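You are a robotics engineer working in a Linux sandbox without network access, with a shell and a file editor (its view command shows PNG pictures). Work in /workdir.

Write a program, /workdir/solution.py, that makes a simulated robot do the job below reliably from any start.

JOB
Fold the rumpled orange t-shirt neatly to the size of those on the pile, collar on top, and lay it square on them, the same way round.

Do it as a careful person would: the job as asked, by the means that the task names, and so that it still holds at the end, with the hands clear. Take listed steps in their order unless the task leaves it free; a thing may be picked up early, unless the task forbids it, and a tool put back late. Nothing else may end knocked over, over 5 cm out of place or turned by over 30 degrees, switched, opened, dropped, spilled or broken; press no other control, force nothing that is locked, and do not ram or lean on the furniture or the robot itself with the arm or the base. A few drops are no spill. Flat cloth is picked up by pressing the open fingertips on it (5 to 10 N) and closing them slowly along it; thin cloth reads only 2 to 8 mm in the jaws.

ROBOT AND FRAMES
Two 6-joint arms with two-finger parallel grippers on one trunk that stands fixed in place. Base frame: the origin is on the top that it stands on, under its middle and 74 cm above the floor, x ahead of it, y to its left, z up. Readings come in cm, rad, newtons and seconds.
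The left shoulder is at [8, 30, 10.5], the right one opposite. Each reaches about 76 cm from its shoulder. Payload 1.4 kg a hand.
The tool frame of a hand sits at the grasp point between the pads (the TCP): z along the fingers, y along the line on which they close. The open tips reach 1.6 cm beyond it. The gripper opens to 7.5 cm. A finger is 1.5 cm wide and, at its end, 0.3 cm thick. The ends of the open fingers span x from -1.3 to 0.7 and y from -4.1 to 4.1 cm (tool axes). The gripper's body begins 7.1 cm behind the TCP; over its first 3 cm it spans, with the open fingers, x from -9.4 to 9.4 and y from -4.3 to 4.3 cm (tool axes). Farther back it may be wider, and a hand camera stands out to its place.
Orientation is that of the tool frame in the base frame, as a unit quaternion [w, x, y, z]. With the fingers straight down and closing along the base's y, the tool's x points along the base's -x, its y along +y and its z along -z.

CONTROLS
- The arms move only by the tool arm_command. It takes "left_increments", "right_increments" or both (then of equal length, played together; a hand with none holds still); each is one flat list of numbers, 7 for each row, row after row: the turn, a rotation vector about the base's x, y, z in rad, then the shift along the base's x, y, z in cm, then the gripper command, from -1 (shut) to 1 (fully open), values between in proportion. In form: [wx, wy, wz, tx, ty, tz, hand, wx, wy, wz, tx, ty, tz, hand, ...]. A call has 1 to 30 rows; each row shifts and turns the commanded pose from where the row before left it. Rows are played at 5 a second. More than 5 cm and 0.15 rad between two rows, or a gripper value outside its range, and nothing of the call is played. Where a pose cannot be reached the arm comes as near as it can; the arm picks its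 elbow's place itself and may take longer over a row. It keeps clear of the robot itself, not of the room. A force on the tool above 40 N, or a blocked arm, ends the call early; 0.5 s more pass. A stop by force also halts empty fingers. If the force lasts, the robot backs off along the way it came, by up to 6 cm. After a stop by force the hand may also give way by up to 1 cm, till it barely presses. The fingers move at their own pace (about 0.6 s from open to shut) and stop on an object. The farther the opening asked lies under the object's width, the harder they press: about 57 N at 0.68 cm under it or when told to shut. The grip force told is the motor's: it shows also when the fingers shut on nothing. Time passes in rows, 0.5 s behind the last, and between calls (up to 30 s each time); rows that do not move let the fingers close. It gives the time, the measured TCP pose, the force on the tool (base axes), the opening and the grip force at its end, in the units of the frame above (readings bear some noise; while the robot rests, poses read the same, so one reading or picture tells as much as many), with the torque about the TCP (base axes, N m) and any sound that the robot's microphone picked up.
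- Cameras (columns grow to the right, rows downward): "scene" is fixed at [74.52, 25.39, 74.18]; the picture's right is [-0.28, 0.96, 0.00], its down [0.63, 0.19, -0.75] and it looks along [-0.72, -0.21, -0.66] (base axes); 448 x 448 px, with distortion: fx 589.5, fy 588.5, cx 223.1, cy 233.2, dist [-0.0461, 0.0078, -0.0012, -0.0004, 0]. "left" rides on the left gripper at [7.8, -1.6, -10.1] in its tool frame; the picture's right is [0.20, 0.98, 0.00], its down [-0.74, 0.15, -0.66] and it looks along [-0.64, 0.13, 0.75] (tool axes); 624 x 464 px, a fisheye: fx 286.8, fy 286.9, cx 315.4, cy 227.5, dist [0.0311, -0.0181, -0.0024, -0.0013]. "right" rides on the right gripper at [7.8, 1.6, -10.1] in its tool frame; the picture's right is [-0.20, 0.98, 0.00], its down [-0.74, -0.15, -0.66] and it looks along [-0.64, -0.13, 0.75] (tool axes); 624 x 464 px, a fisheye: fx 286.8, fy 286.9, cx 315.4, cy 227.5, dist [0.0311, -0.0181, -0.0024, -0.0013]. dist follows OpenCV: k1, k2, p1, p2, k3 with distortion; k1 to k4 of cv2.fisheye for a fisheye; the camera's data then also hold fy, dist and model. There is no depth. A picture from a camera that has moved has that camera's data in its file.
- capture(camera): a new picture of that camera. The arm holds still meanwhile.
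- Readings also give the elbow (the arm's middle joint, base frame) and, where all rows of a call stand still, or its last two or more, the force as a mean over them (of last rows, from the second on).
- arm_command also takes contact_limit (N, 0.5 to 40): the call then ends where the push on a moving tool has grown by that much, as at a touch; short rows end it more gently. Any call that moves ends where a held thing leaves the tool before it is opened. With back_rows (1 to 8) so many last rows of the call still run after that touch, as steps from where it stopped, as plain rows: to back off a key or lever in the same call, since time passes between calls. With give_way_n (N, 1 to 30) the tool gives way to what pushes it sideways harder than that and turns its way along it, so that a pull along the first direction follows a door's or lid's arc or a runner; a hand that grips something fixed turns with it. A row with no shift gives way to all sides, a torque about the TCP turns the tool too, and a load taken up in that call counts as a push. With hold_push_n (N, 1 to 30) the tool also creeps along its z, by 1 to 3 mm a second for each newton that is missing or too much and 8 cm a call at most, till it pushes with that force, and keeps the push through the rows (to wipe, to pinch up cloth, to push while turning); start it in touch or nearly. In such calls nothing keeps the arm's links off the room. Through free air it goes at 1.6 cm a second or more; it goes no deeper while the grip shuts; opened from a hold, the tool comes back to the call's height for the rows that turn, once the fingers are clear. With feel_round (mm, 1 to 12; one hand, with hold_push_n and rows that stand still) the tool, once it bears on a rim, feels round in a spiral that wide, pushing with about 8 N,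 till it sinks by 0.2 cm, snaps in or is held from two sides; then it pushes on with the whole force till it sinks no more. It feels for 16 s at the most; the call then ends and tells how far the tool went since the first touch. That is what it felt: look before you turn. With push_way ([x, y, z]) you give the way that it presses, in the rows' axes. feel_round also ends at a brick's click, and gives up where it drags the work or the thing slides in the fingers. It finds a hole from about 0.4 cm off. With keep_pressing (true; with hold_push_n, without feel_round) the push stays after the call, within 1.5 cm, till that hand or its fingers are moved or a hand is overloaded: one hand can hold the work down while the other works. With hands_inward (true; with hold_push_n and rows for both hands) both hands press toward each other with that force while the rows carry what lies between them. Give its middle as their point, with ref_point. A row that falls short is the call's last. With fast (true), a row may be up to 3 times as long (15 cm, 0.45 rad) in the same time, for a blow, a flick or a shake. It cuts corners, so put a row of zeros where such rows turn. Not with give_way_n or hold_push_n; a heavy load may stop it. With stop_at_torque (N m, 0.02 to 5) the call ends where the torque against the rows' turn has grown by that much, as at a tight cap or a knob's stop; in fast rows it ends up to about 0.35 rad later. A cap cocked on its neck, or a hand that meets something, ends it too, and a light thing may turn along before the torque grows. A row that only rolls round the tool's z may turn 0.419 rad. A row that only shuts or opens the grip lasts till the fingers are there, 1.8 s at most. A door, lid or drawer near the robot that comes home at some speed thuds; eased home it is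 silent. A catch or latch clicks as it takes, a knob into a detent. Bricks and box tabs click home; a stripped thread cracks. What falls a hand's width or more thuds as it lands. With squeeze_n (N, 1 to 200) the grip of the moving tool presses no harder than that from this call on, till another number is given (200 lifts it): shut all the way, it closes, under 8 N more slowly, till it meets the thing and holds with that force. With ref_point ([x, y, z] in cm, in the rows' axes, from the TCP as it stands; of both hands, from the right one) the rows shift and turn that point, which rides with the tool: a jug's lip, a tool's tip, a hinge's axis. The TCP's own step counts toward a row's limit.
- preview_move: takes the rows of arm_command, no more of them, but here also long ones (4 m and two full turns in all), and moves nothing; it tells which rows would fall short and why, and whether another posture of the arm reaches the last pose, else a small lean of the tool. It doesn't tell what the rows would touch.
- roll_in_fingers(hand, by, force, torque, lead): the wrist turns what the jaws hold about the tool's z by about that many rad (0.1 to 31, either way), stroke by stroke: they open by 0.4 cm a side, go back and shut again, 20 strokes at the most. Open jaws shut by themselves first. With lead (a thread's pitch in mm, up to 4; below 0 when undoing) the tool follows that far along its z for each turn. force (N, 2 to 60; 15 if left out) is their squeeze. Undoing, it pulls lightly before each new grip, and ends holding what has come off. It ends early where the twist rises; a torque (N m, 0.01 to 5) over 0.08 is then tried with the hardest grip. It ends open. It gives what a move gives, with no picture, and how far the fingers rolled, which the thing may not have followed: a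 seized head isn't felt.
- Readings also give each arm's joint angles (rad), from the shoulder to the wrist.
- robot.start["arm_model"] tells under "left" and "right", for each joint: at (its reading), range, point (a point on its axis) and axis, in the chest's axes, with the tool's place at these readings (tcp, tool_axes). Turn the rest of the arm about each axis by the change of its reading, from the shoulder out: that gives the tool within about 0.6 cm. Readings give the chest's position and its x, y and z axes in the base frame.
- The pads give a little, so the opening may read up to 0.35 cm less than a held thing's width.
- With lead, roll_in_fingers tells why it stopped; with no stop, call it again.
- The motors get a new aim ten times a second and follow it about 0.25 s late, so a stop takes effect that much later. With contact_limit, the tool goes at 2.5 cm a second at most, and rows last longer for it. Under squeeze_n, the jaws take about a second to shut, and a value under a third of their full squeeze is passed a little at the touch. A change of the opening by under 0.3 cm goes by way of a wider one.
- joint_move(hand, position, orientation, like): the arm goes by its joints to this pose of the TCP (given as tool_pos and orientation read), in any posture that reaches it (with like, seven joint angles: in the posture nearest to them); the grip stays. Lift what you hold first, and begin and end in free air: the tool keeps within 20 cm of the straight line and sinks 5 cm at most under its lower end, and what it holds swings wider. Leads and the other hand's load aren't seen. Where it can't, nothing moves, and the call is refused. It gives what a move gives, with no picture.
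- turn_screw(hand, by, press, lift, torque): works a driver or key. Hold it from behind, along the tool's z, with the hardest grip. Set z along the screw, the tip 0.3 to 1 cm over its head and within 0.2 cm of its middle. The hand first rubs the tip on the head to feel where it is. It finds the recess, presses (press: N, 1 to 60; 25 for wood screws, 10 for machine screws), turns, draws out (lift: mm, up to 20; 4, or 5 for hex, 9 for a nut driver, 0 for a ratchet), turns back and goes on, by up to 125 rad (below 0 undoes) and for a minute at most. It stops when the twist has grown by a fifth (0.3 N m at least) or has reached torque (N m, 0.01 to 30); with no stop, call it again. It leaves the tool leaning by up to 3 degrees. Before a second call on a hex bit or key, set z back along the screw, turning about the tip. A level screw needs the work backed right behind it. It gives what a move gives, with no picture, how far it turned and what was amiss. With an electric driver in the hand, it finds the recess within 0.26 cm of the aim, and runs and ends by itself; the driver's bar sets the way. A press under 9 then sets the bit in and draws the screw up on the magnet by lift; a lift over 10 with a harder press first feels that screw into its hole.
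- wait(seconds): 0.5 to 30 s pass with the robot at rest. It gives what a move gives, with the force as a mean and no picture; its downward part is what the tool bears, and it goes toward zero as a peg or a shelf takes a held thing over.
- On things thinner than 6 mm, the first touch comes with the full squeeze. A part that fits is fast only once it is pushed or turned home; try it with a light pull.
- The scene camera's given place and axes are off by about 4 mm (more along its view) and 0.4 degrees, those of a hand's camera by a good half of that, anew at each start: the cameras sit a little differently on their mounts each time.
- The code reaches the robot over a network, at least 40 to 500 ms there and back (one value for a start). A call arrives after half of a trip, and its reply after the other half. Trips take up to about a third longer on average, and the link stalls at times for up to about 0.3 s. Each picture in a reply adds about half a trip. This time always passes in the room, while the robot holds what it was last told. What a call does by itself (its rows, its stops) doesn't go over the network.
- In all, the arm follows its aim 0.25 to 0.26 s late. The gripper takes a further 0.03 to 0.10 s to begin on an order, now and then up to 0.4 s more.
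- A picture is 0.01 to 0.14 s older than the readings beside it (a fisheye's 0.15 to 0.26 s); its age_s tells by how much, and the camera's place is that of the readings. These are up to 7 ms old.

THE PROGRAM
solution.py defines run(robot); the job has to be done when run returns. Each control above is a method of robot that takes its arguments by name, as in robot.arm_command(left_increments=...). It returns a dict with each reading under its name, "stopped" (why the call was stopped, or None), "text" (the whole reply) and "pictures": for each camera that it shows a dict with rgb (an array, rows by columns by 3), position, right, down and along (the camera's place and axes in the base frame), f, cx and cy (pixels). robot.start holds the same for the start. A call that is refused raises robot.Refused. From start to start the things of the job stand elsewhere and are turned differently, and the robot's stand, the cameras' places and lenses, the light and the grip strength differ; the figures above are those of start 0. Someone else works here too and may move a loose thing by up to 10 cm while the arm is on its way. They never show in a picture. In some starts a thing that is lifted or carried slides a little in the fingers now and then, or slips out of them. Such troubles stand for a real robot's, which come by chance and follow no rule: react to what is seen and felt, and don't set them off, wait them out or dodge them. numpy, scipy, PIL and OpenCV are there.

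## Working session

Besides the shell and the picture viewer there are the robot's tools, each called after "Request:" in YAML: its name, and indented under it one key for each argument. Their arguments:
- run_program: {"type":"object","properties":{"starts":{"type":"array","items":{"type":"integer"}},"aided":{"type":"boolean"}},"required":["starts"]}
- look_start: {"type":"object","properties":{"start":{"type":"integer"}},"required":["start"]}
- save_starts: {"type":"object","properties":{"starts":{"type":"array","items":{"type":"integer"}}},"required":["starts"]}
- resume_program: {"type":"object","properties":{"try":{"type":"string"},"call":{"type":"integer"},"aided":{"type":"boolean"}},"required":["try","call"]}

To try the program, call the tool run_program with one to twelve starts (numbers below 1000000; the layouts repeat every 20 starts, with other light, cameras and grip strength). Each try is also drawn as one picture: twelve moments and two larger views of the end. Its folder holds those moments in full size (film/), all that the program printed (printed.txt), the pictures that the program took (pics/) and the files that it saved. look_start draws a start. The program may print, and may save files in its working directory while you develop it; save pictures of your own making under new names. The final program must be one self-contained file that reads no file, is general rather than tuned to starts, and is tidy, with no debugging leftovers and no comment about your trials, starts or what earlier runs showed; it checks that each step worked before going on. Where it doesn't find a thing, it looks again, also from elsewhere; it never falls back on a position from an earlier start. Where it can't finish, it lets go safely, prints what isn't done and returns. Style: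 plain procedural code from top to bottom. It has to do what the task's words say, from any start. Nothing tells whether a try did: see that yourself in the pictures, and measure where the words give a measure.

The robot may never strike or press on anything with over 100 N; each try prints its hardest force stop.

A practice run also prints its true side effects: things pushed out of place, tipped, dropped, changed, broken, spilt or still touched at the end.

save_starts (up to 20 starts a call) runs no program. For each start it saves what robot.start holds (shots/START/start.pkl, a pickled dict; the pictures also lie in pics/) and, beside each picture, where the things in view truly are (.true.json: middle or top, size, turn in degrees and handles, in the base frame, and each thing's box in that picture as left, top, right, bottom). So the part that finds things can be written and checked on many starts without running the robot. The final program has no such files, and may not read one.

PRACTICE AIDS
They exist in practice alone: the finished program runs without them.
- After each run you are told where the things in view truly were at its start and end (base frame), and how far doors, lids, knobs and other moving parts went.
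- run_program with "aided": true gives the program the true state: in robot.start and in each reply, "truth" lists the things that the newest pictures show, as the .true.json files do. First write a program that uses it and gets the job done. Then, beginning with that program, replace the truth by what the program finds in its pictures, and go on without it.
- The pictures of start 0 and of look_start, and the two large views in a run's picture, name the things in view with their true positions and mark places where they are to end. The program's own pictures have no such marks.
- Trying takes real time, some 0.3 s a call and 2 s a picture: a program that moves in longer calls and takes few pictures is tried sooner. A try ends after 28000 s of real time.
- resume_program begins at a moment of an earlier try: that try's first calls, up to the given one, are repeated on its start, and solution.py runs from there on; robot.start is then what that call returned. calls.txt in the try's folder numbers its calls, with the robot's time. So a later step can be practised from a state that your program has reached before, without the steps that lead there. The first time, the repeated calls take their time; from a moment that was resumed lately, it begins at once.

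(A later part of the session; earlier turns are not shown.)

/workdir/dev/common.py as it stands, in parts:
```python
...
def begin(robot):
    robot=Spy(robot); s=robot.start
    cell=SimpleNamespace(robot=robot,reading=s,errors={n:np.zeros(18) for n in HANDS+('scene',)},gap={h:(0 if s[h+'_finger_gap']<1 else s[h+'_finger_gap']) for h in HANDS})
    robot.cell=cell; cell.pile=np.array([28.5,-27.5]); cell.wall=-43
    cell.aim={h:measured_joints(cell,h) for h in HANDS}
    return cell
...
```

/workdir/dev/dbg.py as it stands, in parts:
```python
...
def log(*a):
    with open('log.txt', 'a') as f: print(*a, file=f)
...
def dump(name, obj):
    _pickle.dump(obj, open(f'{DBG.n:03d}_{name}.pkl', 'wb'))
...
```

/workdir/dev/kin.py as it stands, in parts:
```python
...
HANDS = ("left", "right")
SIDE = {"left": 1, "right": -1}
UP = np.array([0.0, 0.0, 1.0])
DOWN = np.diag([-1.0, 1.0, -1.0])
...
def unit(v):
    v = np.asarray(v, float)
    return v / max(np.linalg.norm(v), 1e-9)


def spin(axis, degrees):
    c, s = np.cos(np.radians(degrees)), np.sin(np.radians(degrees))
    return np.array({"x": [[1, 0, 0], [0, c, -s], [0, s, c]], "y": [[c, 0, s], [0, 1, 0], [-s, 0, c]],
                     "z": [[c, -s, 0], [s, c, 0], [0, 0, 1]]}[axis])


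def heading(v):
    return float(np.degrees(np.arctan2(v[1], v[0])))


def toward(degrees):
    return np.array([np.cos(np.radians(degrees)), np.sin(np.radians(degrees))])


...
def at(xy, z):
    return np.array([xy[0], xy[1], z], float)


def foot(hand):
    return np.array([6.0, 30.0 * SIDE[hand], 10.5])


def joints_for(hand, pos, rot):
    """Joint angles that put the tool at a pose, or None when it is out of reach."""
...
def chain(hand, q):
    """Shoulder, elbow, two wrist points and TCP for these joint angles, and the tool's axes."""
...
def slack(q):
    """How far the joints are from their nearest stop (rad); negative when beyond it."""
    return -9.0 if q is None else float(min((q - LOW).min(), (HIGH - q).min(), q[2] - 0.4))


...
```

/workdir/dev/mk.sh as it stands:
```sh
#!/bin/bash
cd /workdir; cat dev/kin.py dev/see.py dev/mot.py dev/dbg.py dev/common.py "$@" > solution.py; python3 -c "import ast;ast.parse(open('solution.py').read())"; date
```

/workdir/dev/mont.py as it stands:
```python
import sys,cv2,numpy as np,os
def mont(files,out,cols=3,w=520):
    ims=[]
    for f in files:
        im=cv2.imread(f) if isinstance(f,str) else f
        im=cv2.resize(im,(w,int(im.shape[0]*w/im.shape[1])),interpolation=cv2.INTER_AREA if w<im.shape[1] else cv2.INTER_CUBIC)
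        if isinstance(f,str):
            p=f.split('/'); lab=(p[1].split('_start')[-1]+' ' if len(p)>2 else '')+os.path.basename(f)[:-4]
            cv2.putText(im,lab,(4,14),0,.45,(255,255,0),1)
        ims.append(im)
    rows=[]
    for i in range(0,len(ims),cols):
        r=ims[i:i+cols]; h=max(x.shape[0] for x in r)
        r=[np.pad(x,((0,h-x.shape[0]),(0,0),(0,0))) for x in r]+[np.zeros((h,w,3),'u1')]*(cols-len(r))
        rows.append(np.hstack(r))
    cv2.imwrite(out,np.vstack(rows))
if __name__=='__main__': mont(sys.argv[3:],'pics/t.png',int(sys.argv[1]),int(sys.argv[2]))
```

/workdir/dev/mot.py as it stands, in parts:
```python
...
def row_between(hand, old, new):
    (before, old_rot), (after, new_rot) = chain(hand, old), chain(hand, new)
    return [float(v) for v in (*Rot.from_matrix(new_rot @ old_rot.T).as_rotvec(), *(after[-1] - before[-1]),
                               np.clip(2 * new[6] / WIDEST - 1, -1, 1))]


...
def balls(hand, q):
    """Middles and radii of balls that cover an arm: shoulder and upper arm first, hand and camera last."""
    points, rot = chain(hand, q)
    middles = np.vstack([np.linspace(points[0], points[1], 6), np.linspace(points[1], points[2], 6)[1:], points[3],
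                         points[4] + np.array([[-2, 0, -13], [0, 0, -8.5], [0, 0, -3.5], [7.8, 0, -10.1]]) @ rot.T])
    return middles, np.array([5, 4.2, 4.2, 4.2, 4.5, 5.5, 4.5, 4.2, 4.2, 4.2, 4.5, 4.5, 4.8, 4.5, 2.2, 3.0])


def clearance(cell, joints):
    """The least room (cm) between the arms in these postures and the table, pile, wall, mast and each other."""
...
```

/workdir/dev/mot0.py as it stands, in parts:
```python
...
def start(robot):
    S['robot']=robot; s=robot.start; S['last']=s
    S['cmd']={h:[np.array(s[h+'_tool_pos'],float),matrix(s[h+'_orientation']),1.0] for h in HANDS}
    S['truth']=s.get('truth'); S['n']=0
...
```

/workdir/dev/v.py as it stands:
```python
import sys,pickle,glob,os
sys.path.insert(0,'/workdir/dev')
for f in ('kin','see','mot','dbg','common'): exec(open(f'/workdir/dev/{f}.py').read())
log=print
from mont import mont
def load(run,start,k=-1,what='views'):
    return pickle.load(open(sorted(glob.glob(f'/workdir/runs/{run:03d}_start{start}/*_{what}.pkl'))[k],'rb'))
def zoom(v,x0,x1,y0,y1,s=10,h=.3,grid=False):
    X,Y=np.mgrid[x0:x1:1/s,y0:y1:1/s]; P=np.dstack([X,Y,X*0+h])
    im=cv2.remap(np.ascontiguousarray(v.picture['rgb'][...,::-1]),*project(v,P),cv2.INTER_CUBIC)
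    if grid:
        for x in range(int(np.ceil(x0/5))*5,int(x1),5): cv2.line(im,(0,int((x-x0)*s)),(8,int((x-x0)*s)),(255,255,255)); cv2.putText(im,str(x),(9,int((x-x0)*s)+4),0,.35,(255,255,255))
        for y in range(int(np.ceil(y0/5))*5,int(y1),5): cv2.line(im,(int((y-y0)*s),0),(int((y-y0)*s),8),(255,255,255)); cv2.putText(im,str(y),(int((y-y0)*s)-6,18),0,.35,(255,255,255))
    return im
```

View /workdir/pics/t.png

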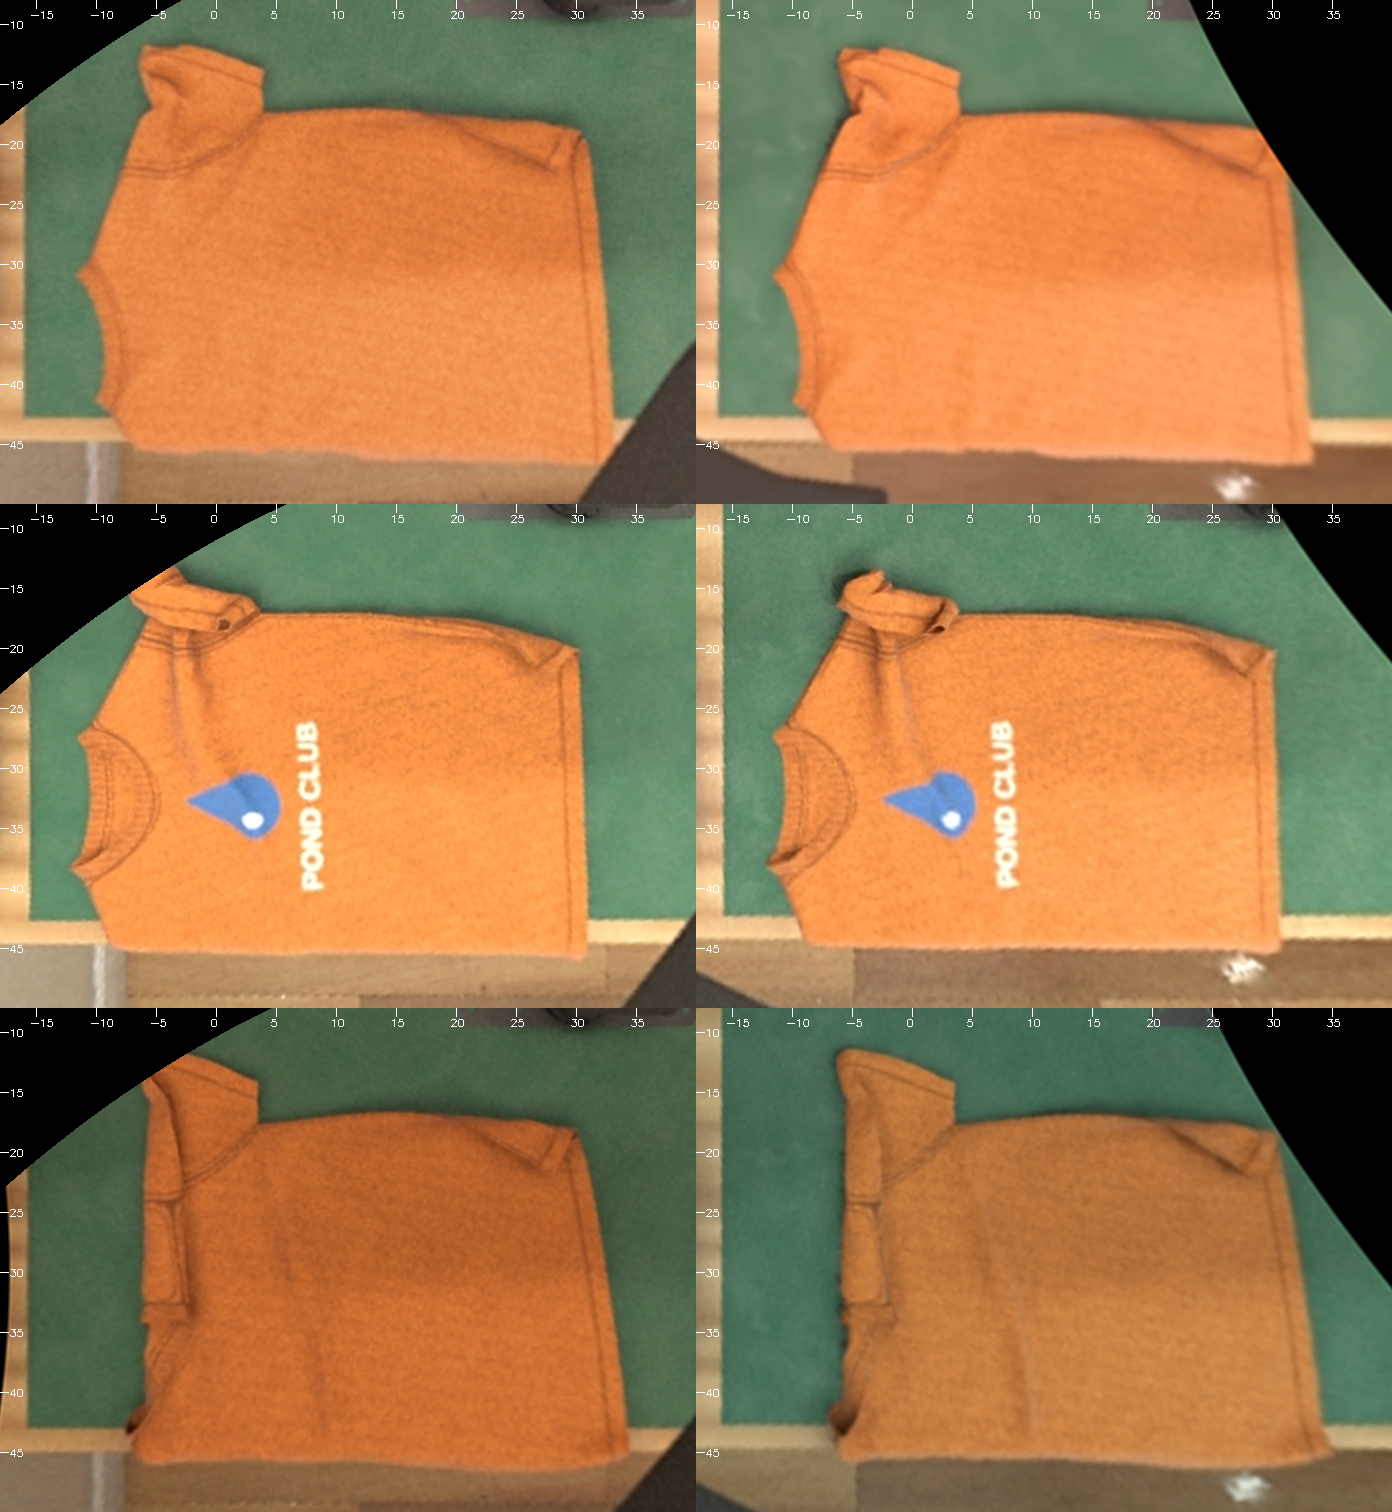

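```bash
cd /workdir; cat > dev/e5.py <<'E'

def run(robot):
    raw=robot; cell=begin(robot); cell.wall=-200; cell.pile=np.array([200,200.]); rng=np.random.default_rng(int(abs(raw.start['pictures']['scene']['position'][0])*100)); out=[]
    t0=_time.time(); base=dict(cell.aim)
    def rnd(h,p):
        for k in range(30):
            R=spin('z',heading(p-foot(h))+rng.uniform(-115,115))@DOWN; w=rng.normal(0,.4,3)*[1,1,0]
            q=joints_for(h,p,Rot.from_rotvec(w).as_matrix()@R)
            if slack(q)>.08: return q
    while _time.time()-t0<230:
        kind=rng.choice(3,p=[.6,.25,.15])
        if kind==0:
            p=np.array([rng.uniform(14,42),rng.uniform(-35,28),rng.uniform(4,25)]); g={'left':rnd('left',p+rng.normal(0,7,3)*[1,1,.2]),'right':rnd('right',p+rng.normal(0,7,3)*[1,1,.2])}
        else:
            h=HANDS[rng.integers(2)]
            p=at(foot(h)[:2]+toward(rng.uniform(-70,70))*rng.uniform(5,16),rng.uniform(2,30)) if kind==1 else np.array([rng.uniform(3,12),rng.uniform(-15,15),rng.uniform(3,20)])
            g={h:rnd(h,p)}
        if any(q is None for q in g.values()) or clearance(cell,g)>-1: continue
        n=120; P={h:np.linspace(base[h],g[h],n) for h in g}
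        def room(i):
            arms={h:balls(h,P[h][i] if h in P else base[h]) for h in HANDS}; (a,ra),(b,rb)=arms.values()
            return min([(np.linalg.norm(a[:,None]-b,axis=2)-ra[:,None]-rb).min()]+[min((np.linalg.norm(m[11:,None]-m[:4],axis=2)-s[11:,None]-s[:4]).min(),(np.hypot(m[:,0],m[:,1])-s-3).min()) for m,s in arms.values()])
        c=np.array([room(i) for i in range(n)])
        if c.min()>-1: continue
        i0=max(9,int(np.argmax(c<6))); i1=int(np.argmax(c<-5)) if c.min()<-5 else n-1
        if i1<=i0: continue
        s=np.r_[np.linspace(0,i0,9)[:-1],np.linspace(i0,i1,23)]/(n-1)
        Q={h:np.c_[base[h]+s[:,None]*(g.get(h,base[h])-base[h]),np.full(31,3.5)] for h in HANDS}
        try: r=raw.preview_move(**{h+'_increments':[v for a,b in zip(Q[h],Q[h][1:]) for v in row_between(h,a,b)] for h in g})
        except raw.Refused as e: log(e); continue
        out.append((kind,Q,r))
    dump('prev',out)
E
dev/mk.sh dev/e5.py
```

```text
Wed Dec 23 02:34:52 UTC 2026
```

Request:
run_program:
  starts: [0,1,3]
  aided: true

```text
start 0: the program ran to its end; ended at 83 s after 459 calls; force stops 0; side effects: none; picture: runs/009_start0/film.png
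truly, at the start (base frame, cm): orange t-shirt middle [25.4, 13.1, 2.4], its own corners (two of the hem, then the upper outer ends) [[24.1, 15.8, 0.1], [23.4, 13.4, 0.1], [28.8, 8.8, 0.1], [17.2, 12.9, 0.7]], the middle of its top edge [31.3, 14.5, 1.0], 23% lying open; folded orange t-shirt middle [28.5, -27.5, 3.1], turned 91.0 degrees; folded orange t-shirt middle [27.5, -27.9, 1.0], turned 89.0 degrees; cool pack middle [36.2, 50.5, 0.8], turned -179.0 degrees; test strip box middle [24.2, 50.7, 0.9], turned 178.0 degrees; blue mailer left inner wall middle [27.6, 61.5, 0.2], turned to 0.0 degrees (shut 90.0, open 0.0); blue mailer left wall top middle [27.6, 65.1, 0.2], turned to 0.0 degrees (shut 90.0, open 0.0); blue mailer left front ear middle [37.0, 69.8, 0.2], turned to -0.0 degrees (shut 90.0, open 0.0); blue mailer left outer wall middle [27.6, 68.8, 0.2], turned to 0.0 degrees (shut 90.0, open 0.0)
truly, at the end (base frame, cm): orange t-shirt middle [25.4, 13.1, 2.4], its own corners (two of the hem, then the upper outer ends) [[24.1, 15.8, 0.1], [23.4, 13.4, 0.1], [28.8, 8.8, 0.1], [17.2, 12.9, 0.7]], the middle of its top edge [31.3, 14.5, 1.0], 23% lying open; folded orange t-shirt middle [28.5, -27.5, 3.1], turned 91.0 degrees; folded orange t-shirt middle [27.5, -27.9, 1.0], turned 89.0 degrees; cool pack middle [36.2, 50.5, 0.8], turned -179.0 degrees; test strip box middle [24.2, 50.7, 0.9], turned 178.0 degrees; blue mailer left inner wall middle [27.6, 61.5, 0.2], turned to 0.0 degrees (shut 90.0, open 0.0); blue mailer left wall top middle [27.6, 65.1, 0.2], turned to 0.0 degrees (shut 90.0, open 0.0); blue mailer left front ear middle [37.0, 69.8, 0.2], turned to -0.0 degrees (shut 90.0, open 0.0); blue mailer left outer wall middle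 [27.6, 68.8, 0.2], turned to 0.0 degrees (shut 90.0, open 0.0)
truly, parts that move: blue mailer left inner wall turns from 90 (shut) to 0 (open) degrees: 0 at the start, 0 to 0 on the way, 0 at the end; blue mailer left wall top turns from 90 (shut) to 0 (open) degrees: 0 at the start, 0 to 0 on the way, 0 at the end; blue mailer left front ear turns from 90 (shut) to 0 (open) degrees: -0 at the start, -0 to -0 on the way, -0 at the end; blue mailer left outer wall turns from 90 (shut) to 0 (open) degrees: 0 at the start, 0 to 0 on the way, 0 at the end

start 1: the program ran to its end; ended at 69 s after 501 calls; force stops 0; side effects: none; picture: runs/009_start1/film.png
truly, at the start (base frame, cm): orange t-shirt middle [23.8, 15.3, 2.4], its own corners (two of the hem, then the upper outer ends) [[23.1, 18.2, 0.1], [21.9, 16.0, 0.1], [26.2, 10.4, 0.1], [15.7, 16.7, 0.7]], the middle of its top edge [29.9, 15.3, 1.0], 23% lying open; folded orange t-shirt middle [28.5, -27.5, 3.1], turned 91.0 degrees; folded orange t-shirt middle [27.5, -27.9, 1.0], turned 89.0 degrees; cool pack middle [36.2, 50.5, 0.8], turned -179.0 degrees; test strip box middle [24.2, 50.7, 0.9], turned 178.0 degrees; blue mailer left inner wall middle [27.6, 61.5, 0.2], turned to 0.0 degrees (shut 90.0, open 0.0); blue mailer left wall top middle [27.6, 65.1, 0.2], turned to 0.0 degrees (shut 90.0, open 0.0); blue mailer left front ear middle [37.0, 69.8, 0.2], turned to -0.0 degrees (shut 90.0, open 0.0); blue mailer left outer wall middle [27.6, 68.8, 0.2], turned to 0.0 degrees (shut 90.0, open 0.0)
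truly, at the end (base frame, cm): orange t-shirt middle [23.8, 15.3, 2.4], its own corners (two of the hem, then the upper outer ends) [[23.1, 18.2, 0.1], [21.9, 16.0, 0.1], [26.2, 10.4, 0.1], [15.7, 16.7, 0.7]], the middle of its top edge [29.9, 15.3, 1.0], 23% lying open; folded orange t-shirt middle [28.5, -27.5, 3.1], turned 91.0 degrees; folded orange t-shirt middle [27.5, -27.9, 1.0], turned 89.0 degrees; cool pack middle [36.2, 50.5, 0.8], turned -179.0 degrees; test strip box middle [24.2, 50.7, 0.9], turned 178.0 degrees; blue mailer left inner wall middle [27.6, 61.5, 0.2], turned to 0.0 degrees (shut 90.0, open 0.0); blue mailer left wall top middle [27.6, 65.1, 0.2], turned to 0.0 degrees (shut 90.0, open 0.0); blue mailer left front ear middle [37.0, 69.8, 0.2], turned to -0.0 degrees (shut 90.0, open 0.0); blue mailer left outer wall middle [27.6, 68.8, 0.2], turned to 0.0 degrees (shut 90.0, open 0.0)
truly, parts that move: blue mailer left inner wall turns from 90 (shut) to 0 (open) degrees: 0 at the start, 0 to 0 on the way, 0 at the end; blue mailer left wall top turns from 90 (shut) to 0 (open) degrees: 0 at the start, 0 to 0 on the way, 0 at the end; blue mailer left front ear turns from 90 (shut) to 0 (open) degrees: -0 at the start, -0 to -0 on the way, -0 at the end; blue mailer left outer wall turns from 90 (shut) to 0 (open) degrees: 0 at the start, 0 to 0 on the way, 0 at the end

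start 3: the program ran to its end; ended at 137 s after 393 calls; force stops 0; side effects: none; picture: runs/009_start3/film.png
truly, at the start (base frame, cm): orange t-shirt middle [18.0, 8.2, 2.4], its own corners (two of the hem, then the upper outer ends) [[16.9, 11.1, 0.1], [16.0, 8.7, 0.1], [21.0, 3.7, 0.1], [9.8, 8.8, 0.7]], the middle of its top edge [24.1, 9.0, 1.0], 23% lying open; folded orange t-shirt middle [28.5, -27.5, 3.1], turned 91.0 degrees; cool pack middle [36.2, 50.5, 0.8], turned -179.0 degrees; test strip box middle [24.2, 50.7, 0.9], turned 178.0 degrees; pond sample flask middle [12.5, 50.5, 1.0], turned -178.0 degrees; blue mailer left inner wall middle [27.6, 61.5, 0.2], turned to 0.0 degrees (shut 90.0, open 0.0); blue mailer left wall top middle [27.6, 65.1, 0.2], turned to 0.0 degrees (shut 90.0, open 0.0); blue mailer left front ear middle [37.0, 69.8, 0.2], turned to -0.0 degrees (shut 90.0, open 0.0); blue mailer left outer wall middle [27.6, 68.8, 0.2], turned to 0.0 degrees (shut 90.0, open 0.0)
truly, at the end (base frame, cm): orange t-shirt middle [18.0, 8.2, 2.4], its own corners (two of the hem, then the upper outer ends) [[16.9, 11.1, 0.1], [16.0, 8.7, 0.1], [21.0, 3.7, 0.1], [9.8, 8.8, 0.7]], the middle of its top edge [24.1, 9.0, 1.0], 23% lying open; folded orange t-shirt middle [28.5, -27.5, 3.1], turned 91.0 degrees; cool pack middle [36.2, 50.5, 0.8], turned -179.0 degrees; test strip box middle [24.2, 50.7, 0.9], turned 178.0 degrees; pond sample flask middle [12.5, 50.5, 1.0], turned -178.0 degrees; blue mailer left inner wall middle [27.6, 61.5, 0.2], turned to 0.0 degrees (shut 90.0, open 0.0); blue mailer left wall top middle [27.6, 65.1, 0.2], turned to 0.0 degrees (shut 90.0, open 0.0); blue mailer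 left front ear middle [37.0, 69.8, 0.2], turned to -0.0 degrees (shut 90.0, open 0.0); blue mailer left outer wall middle [27.6, 68.8, 0.2], turned to 0.0 degrees (shut 90.0, open 0.0)
truly, parts that move: blue mailer left inner wall turns from 90 (shut) to 0 (open) degrees: 0 at the start, 0 to 0 on the way, 0 at the end; blue mailer left wall top turns from 90 (shut) to 0 (open) degrees: 0 at the start, 0 to 0 on the way, 0 at the end; blue mailer left front ear turns from 90 (shut) to 0 (open) degrees: -0 at the start, -0 to -0 on the way, -0 at the end; blue mailer left outer wall turns from 90 (shut) to 0 (open) degrees: 0 at the start, 0 to 0 on the way, 0 at the end
```

```bash
cd /workdir; python3 - <<'E'
exec(open('/workdir/dev/v.py').read())
import re,collections
D=sum([load(9,s,-1,'prev') for s in (0,1,3)],[])
print(len(D),list(D[0][2].keys()))
for d in D[:4]: print(d[0],d[2]['text'][:500])
print(collections.Counter((d[0],(re.findall(r'row \d+: ([a-z \']+)',d[2]['text'])+['ok'])[0]) for d in D))
E
```

```text
1353 ['stopped', 'text', 'every row is in reach', 'truth', 'pictures']
0 every row is in reach
1 left hand would fall short: row 29, 30 (row 29: the arm would meet the robot's body; short by 0.5 cm and 0.017 rad; no clear posture reaches the last pose from here; it does with the tool turned by [-0.017, 0.262, 0.0] rad about the base axes)
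0 every row is in reach
0 every row is in reach
Counter({(0, 'the arm would meet the other arm'): 523, (0, 'ok'): 440, (1, "the arm would meet the robot's body"): 145, (2, 'ok'): 105, (2, "the arm would meet the robot's body"): 79, (0, "the arm would meet the robot's body"): 36, (1, 'ok'): 25})
```

```bash
cd /workdir; cat > dev/fitballs.py <<'E'
exec(open('/workdir/dev/v.py').read())
import re
D=sum([load(9,s,-1,'prev') for s in (0,1,3)],[])
S=[]
for kind,Q,r in D:
    m=re.findall(r"\(row (\d+): the arm would meet the (\w+)",r['text'])
    if m:
        k,w=min((int(a),b) for a,b in m)
        if k>8: S+=[(Q,k,w),(Q,k-1,'ok')]
    else: S+=[(Q,30,'ok'),(Q,24,'ok')]
def frames(h,q):
    p,R=chain(h,q); s=SIDE[h]; out=np.array([np.cos(q[0]),-s*np.sin(q[0]),0]); ac=np.cross(UP,out)*s
    F=[(foot(h),np.array([out,ac,UP]).T)]
    for i in range(3):
        d=unit(p[i+1]-p[i]); F.append((p[i],np.array([d,ac,np.cross(d,ac)*s]).T))
    F.append((p[4],R*[1,s,1])); return np.array([f[0] for f in F]),np.array([f[1] for f in F])
O={};A={}
for h in HANDS:
    f=[frames(h,Q[h][k][:6]) for Q,k,w in S]; O[h]=np.array([x[0] for x in f]); A[h]=np.array([x[1] for x in f])
lab=np.array([w for _,_,w in S])
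B=[(0,0,0,-5,5),(1,0,0,0,5),(1,6.6,0,0,4.2),(1,13.2,0,0,4.2),(1,19.8,0,0,4.2),(1,26.4,0,0,5.5),(2,6.3,0,0,4.5),(2,12.6,0,0,4.2),(2,18.9,0,0,4.2),(2,25.2,0,0,4.5),(3,7.4,0,0,4.5),
 (4,-1,0,-17,4),(4,0,0,-12,4),(4,0,2,-8,3),(4,0,-2,-8,3),(4,0,0,-4,3),(4,0,0,-.5,2),(4,7.8,-1.6,-10.1,3),(4,5,0,-12,2.5)]
L=np.array([b[0] for b in B]); x0=np.r_[np.array([b[1:] for b in B],float).ravel(),2,5]
def rooms(x):
    P=x[:-2].reshape(-1,4); r=P[:,3]
    M={h:O[h][:,L]+np.einsum('nbij,bj->nbi',A[h][:,L],P[:,:3]) for h in HANDS}
    oth=(np.linalg.norm(M['left'][:,:,None]-M['right'][:,None],axis=3)-r[:,None]-r).min((1,2))
    body=np.min([np.minimum((np.linalg.norm(m[:,10:,None]-m[:,None,:5],axis=3)-r[10:,None]-r[:5]).min((1,2)),
        np.minimum(np.hypot(m[...,0],m[...,1])-r-x[-2],np.linalg.norm(m-[0,0,4],axis=2)-r-x[-1]).min(1)) for m in M.values()],0)
    return oth,body
def viol(x):
    o,b=rooms(x); return np.where(lab=='ok',-np.minimum(o,b),np.where(lab=='other',o,b))
free=np.ones((len(B),4),bool); free[:10,0]=0; free[:,1]&=L==4; free[0,2]=0; free=np.r_[free.ravel(),1,1].astype(bool)
def full(v): x=x0.copy(); x[free]=v; return x
r=least_squares(lambda v:np.r_[np.maximum(viol(full(v))+.1,0),.35*(v-x0[free])],x0[free],loss='soft_l1',max_nfev=25)
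x=full(r.x); print(np.c_[L,x[:-2].reshape(-1,4)].round(1),x[-2:])
for xx in (x0,x):
    v=viol(xx)
    for k in ('ok','other','robot'): print(k,(lab==k).sum(),np.percentile(v[lab==k],[50,90,97,99,100]).round(1))
E
time python3 dev/fitballs.py
```

```text
[[  0.    0.    0.   -5.    5.9]
 [  1.    0.    0.   -1.5   5.8]
 [  1.    6.6   0.   -0.6   5. ]
 [  1.   13.2   0.   -1.5   3.9]
 [  1.   19.8   0.   -1.2   4.5]
 [  1.   26.4   0.   -2.9   4.7]
 [  2.    6.3   0.    0.6   3.8]
 [  2.   12.6   0.    0.    0.2]
 [  2.   18.9   0.    1.8   1. ]
 [  2.   25.2   0.    1.8   1.9]
 [  3.    9.    0.    9.    2.2]
 [  4.   -6.   -2.7 -16.8   1.1]
 [  4.    0.1  -1.8 -12.4   0.3]
 [  4.   -1.8   3.1  -5.8   1. ]
 [  4.   -4.7  -7.3  -7.4   1.5]
 [  4.   -4.3   3.7   0.9   1. ]
 [  4.   -0.7  -2.6   3.5   0.9]
 [  4.    7.5  -1.9 -11.9   1.2]
 [  4.    4.8  -0.6 -17.8   0.1]] [0.56 5.44]
ok 1872 [1.7 4.4 5.2 5.6 7.1]
other 473 [3.  4.9 5.4 5.9 7.6]
robot 259 [-1.5  0.9  1.5  2.1  3.5]
ok 1872 [-0.7  0.6  1.2  1.7  3.4]
other 473 [0.3 1.7 2.6 3.  4.1]
robot 259 [-0.2  1.2  2.1  2.9  3.4]
real	1m1.768s
user	0m51.808s
sys	0m11.710s
```

```bash
cd /workdir; python3 - <<'E'
exec(open('/workdir/dev/v.py').read())
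import re
D=sum([load(9,s,-1,'prev') for s in (0,1,3)],[])
def oth(ql,qr):
    (a,ra),(b,rb)=balls('left',ql[:6]),balls('right',qr[:6]); d=np.linalg.norm(a[:,None]-b,axis=2)-ra[:,None]-rb; return round(d.min(),1),tuple(int(v) for v in np.unravel_index(d.argmin(),d.shape))
n=0
for kind,Q,r in D:
    m=re.findall(r"(\w+) hand would fall short[^(]*\(row (\d+): the arm would meet the other",r['text'])
    if m and n<28:
        n+=1; s=''
        for h,k in m:
            k=int(k); L,R=Q['left'],Q['right']
            s+=f"{h} {k} both {oth(L[k],R[k])} rest {oth(L[k],R[0]) if h=='left' else oth(L[0],R[k])} | "
        print(s.replace('np.float64',''))
E
```

```text
left 8 both ((5.9), (11, 11)) rest ((23.6), (11, 12)) | 
left 11 both ((4.5), (13, 13)) rest ((26.6), (15, 4)) | 
left 12 both ((3.5), (13, 13)) rest ((21.4), (13, 15)) | 
left 24 both ((4.0), (14, 14)) rest ((8.7), (13, 15)) | 
left 8 both ((5.6), (11, 11)) rest ((22.8), (11, 12)) | 
left 19 both ((1.0), (12, 13)) rest ((2.8), (13, 15)) | right 20 both ((0.3), (12, 13)) rest ((49.9), (5, 11)) | 
right 30 both ((-5.0), (14, 13)) rest ((7.8), (15, 14)) | 
left 14 both ((2.6), (12, 11)) rest ((24.2), (13, 12)) | 
left 12 both ((3.5), (12, 11)) rest ((23.1), (13, 13)) | 
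left 9 both ((4.9), (15, 13)) rest ((25.6), (13, 13)) | 
right 10 both ((4.9), (12, 11)) rest ((15.5), (7, 11)) | 
right 10 both ((4.5), (12, 11)) rest ((16.7), (15, 11)) | 
left 9 both ((4.4), (11, 11)) rest ((26.8), (11, 12)) | 
left 19 both ((-1.6), (15, 1)) rest ((-3.8), (15, 1)) | 
left 29 both ((-2.4), (15, 15)) rest ((4.4), (13, 15)) | 
left 13 both ((1.9), (10, 10)) rest ((24.7), (11, 12)) | 
left 19 both ((1.2), (14, 14)) rest ((7.2), (13, 15)) | 
right 11 both ((3.8), (11, 12)) rest ((24.8), (3, 15)) | 
left 8 both ((5.9), (11, 12)) rest ((31.7), (11, 5)) | right 24 both ((1.5), (11, 12)) rest ((19.1), (3, 13)) | 
left 16 both ((5.2), (11, 11)) rest ((14.4), (12, 13)) | right 26 both ((-2.9), (11, 11)) rest ((38.6), (5, 10)) | 
right 19 both ((-0.5), (13, 13)) rest ((26.0), (13, 13)) | 
left 9 both ((5.1), (11, 11)) rest ((24.5), (11, 12)) | 
left 13 both ((3.3), (12, 11)) rest ((25.9), (13, 13)) | 
right 11 both ((3.7), (11, 11)) rest ((30.8), (9, 11)) | 
left 10 both ((5.3), (11, 11)) rest ((12.3), (13, 13)) | 
right 24 both ((-3.5), (12, 15)) rest ((17.6), (5, 15)) | 
left 9 both ((4.5), (11, 11)) rest ((19.7), (11, 12)) | right 10 both ((3.3), (11, 11)) rest ((36.0), (12, 11)) | 
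right 13 both ((4.8), (14, 15)) rest ((9.3), (13, 13)) | 
```

```bash
cd /workdir; python3 - <<'E'
s=open('dev/fitballs.py').read()
a=s.index('B=[(0'); b=s.index('L=np.array')
s=s[:a]+'''B=[(0,0,0,-5,5),(1,0,0,0,5),(1,6.6,0,0,4),(1,13.2,0,0,3.5),(1,19.8,0,0,3.5),(1,26.4,0,0,4.5),(2,6.3,0,3,3.5),(2,12.6,0,2,3.5),(2,18.9,0,1,3.5),(2,25.2,0,0,4),(3,7.4,0,0,3.5),(3,7.4,0,7,4),
 (4,-4.4,0,-11.5,4),(4,-4.4,0,-8,4),(4,-1.5,0,-4.5,3),(4,0,0,-.5,2),(4,7.8,-1.6,-10.6,2),(4,3,-1,-12,1.5)]
'''+s[b:]
s=s.replace("max_nfev=25","max_nfev=20").replace("S+=[(Q,k,w),(Q,k-1,'ok')]","S+=[(Q,k,w),(Q,k-1,'ok')]\n        elif k==8: S+=[(Q,k,w)]")
open('dev/fitballs.py','w').write(s)
E
python3 dev/fitballs.py
```

```text
[[  0.    0.    0.   -5.    5. ]
 [  1.    0.    0.    0.8   7.4]
 [  1.    6.6   0.   -0.5   5.3]
 [  1.   13.2   0.   -2.7   2.8]
 [  1.   19.8   0.    0.6   4.3]
 [  1.   26.4   0.   -3.    4.6]
 [  2.    6.3   0.    3.    3.5]
 [  2.   12.6   0.   -0.6   0.3]
 [  2.   18.9   0.    0.9   0.8]
 [  2.   25.2   0.    1.2   1.6]
 [  3.    5.2   0.    3.5   1.2]
 [  3.    8.6   0.   10.4   2. ]
 [  4.   -5.9  -1.  -12.2   1. ]
 [  4.   -6.5  -4.2  -5.8   1.3]
 [  4.   -1.6   3.3  -2.7   0.9]
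 [  4.   -2.   -2.2   1.4   1.1]
 [  4.    7.8  -1.9 -12.    1. ]
 [  4.    1.   -2.3 -13.3   0.9]] [0.74 6.91]
ok 1872 [1.6 4.9 6.  6.6 7.7]
other 522 [-1.6 -0.   1.   2.   2.9]
robot 259 [-0.4  1.6  2.5  3.   3.9]
ok 1872 [-0.7  0.6  1.3  1.8  3.5]
other 522 [0.2 1.7 2.6 3.5 5.5]
robot 259 [-0.2  1.   1.5  1.9  3.2]
```

```bash
cd /workdir; python3 - <<'E'
s=open('dev/fitballs.py').read()
s=s.replace("    else: S+=[(Q,30,'ok'),(Q,24,'ok')]","    elif kind: S+=[(Q,30,'ok'),(Q,24,'ok')]")
s=s.replace("S+=[(Q,k,w),(Q,k-1,'ok')]","S+=[(Q,k,w),(Q,k-1,'ok')]").replace(".35*(v","1.5*(v")
s+='''
o,b=rooms(x0)
print(np.percentile(o[lab=='other'],[0,5,25,50,75,95,100]).round(1),np.percentile(b[lab=='robot'],[0,5,25,50,75,95,100]).round(1))
P=x0[:-2].reshape(-1,4); r=P[:,3]
M={h:O[h][:,L]+np.einsum('nbij,bj->nbi',A[h][:,L],P[:,:3]) for h in HANDS}
d=(np.linalg.norm(M['left'][:,:,None]-M['right'][:,None],axis=3)-r[:,None]-r)[lab=='other']
import collections; G=collections.defaultdict(list)
for e in d: G[tuple(sorted(int(v) for v in np.unravel_index(e.argmin(),e.shape)))].append(e.min())
for k in sorted(G):
    if len(G[k])>7: print(k,len(G[k]),np.percentile(G[k],[5,50,95]).round(1))
G=collections.defaultdict(list)
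for i in np.where(lab=='robot')[0]:
    c=[]
    for m in (M['left'][i],M['right'][i]):
        e=np.linalg.norm(m[10:,None]-m[None,:5],axis=2)-r[10:,None]-r[:5]; a,b=np.unravel_index(e.argmin(),e.shape); c.append((e.min(),(int(a)+10,int(b))))
        e=np.hypot(m[:,0],m[:,1])-r-2; c.append((e.min(),(int(e.argmin()),-1)))
    e,k=min(c); G[k].append(e)
for k in sorted(G):
    if len(G[k])>4: print(k,len(G[k]),np.percentile(G[k],[5,50,95]).round(1))
'''
open('dev/fitballs.py','w').write(s)
E
python3 dev/fitballs.py | tail -42
```

```text
 [  2.   12.6   0.    1.9   2.7]
 [  2.   18.9   0.    0.9   3.5]
 [  2.   25.2   0.    0.2   4.2]
 [  3.    5.3   0.   -0.4   3.9]
 [  3.    7.6   0.    6.9   3.4]
 [  4.   -4.6   0.4 -15.    3.5]
 [  4.   -5.8  -2.5  -7.3   2. ]
 [  4.   -1.2   3.3  -5.1   1.2]
 [  4.   -2.2  -1.6  -0.7   1.7]
 [  4.    7.7  -1.6 -10.9   1.4]
 [  4.    2.6  -2.5 -10.9   1.1]] [-1.17  7.57]
ok 992 [0.7 2.6 3.7 4.4 5.3]
other 522 [-1.6 -0.   1.   2.   2.9]
robot 259 [-0.4  1.6  2.5  3.   3.9]
ok 992 [-0.4  0.6  1.1  1.8  3.1]
other 522 [-0.3  0.7  1.4  2.1  4.1]
robot 259 [-0.1  1.4  1.9  2.4  3. ]
[-4.8 -3.5 -2.2 -1.6 -0.9  0.5  2.9] [-5.5 -2.9 -1.2 -0.4  0.4  2.1  3.9]
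(9, 11) 27 [-0.8 -0.1  0.6]
(10, 11) 40 [-1.9 -1.1 -0.2]
(11, 11) 255 [-2.8 -1.7 -0.4]
(11, 12) 29 [-2.2 -1.4  0.1]
(11, 13) 11 [-0.8  0.9  2.5]
(11, 16) 10 [-2.  -1.2 -0.6]
(12, 16) 32 [-4.2 -2.4 -0.9]
(13, 13) 18 [-3.8 -1.8 -0.1]
(13, 14) 14 [-3.6 -2.5 -0.3]
(13, 16) 12 [-4.  -2.6 -1. ]
(14, 14) 8 [-4.5 -3.8 -1.2]
(14, 15) 12 [-3.5 -1.4 -0.3]
(7, -1) 6 [-2.6 -1.1  1. ]
(8, -1) 15 [-2.7 -1.3  0.4]
(9, -1) 27 [-3.2 -0.5  2. ]
(11, -1) 7 [-5.4 -2.9  0. ]
(12, -1) 8 [-3.5 -2.1  2.6]
(13, -1) 6 [-3.4 -1.1  0.3]
(14, 1) 23 [-1.8  1.4  2.5]
(15, 1) 36 [-1.6  0.1  1.9]
(16, -1) 20 [-2.6 -1.6 -0.8]
(16, 1) 30 [-1.2 -0.4  1.2]
(16, 2) 67 [-1.  -0.2  1. ]
(16, 3) 5 [0.2 0.3 0.6]
```

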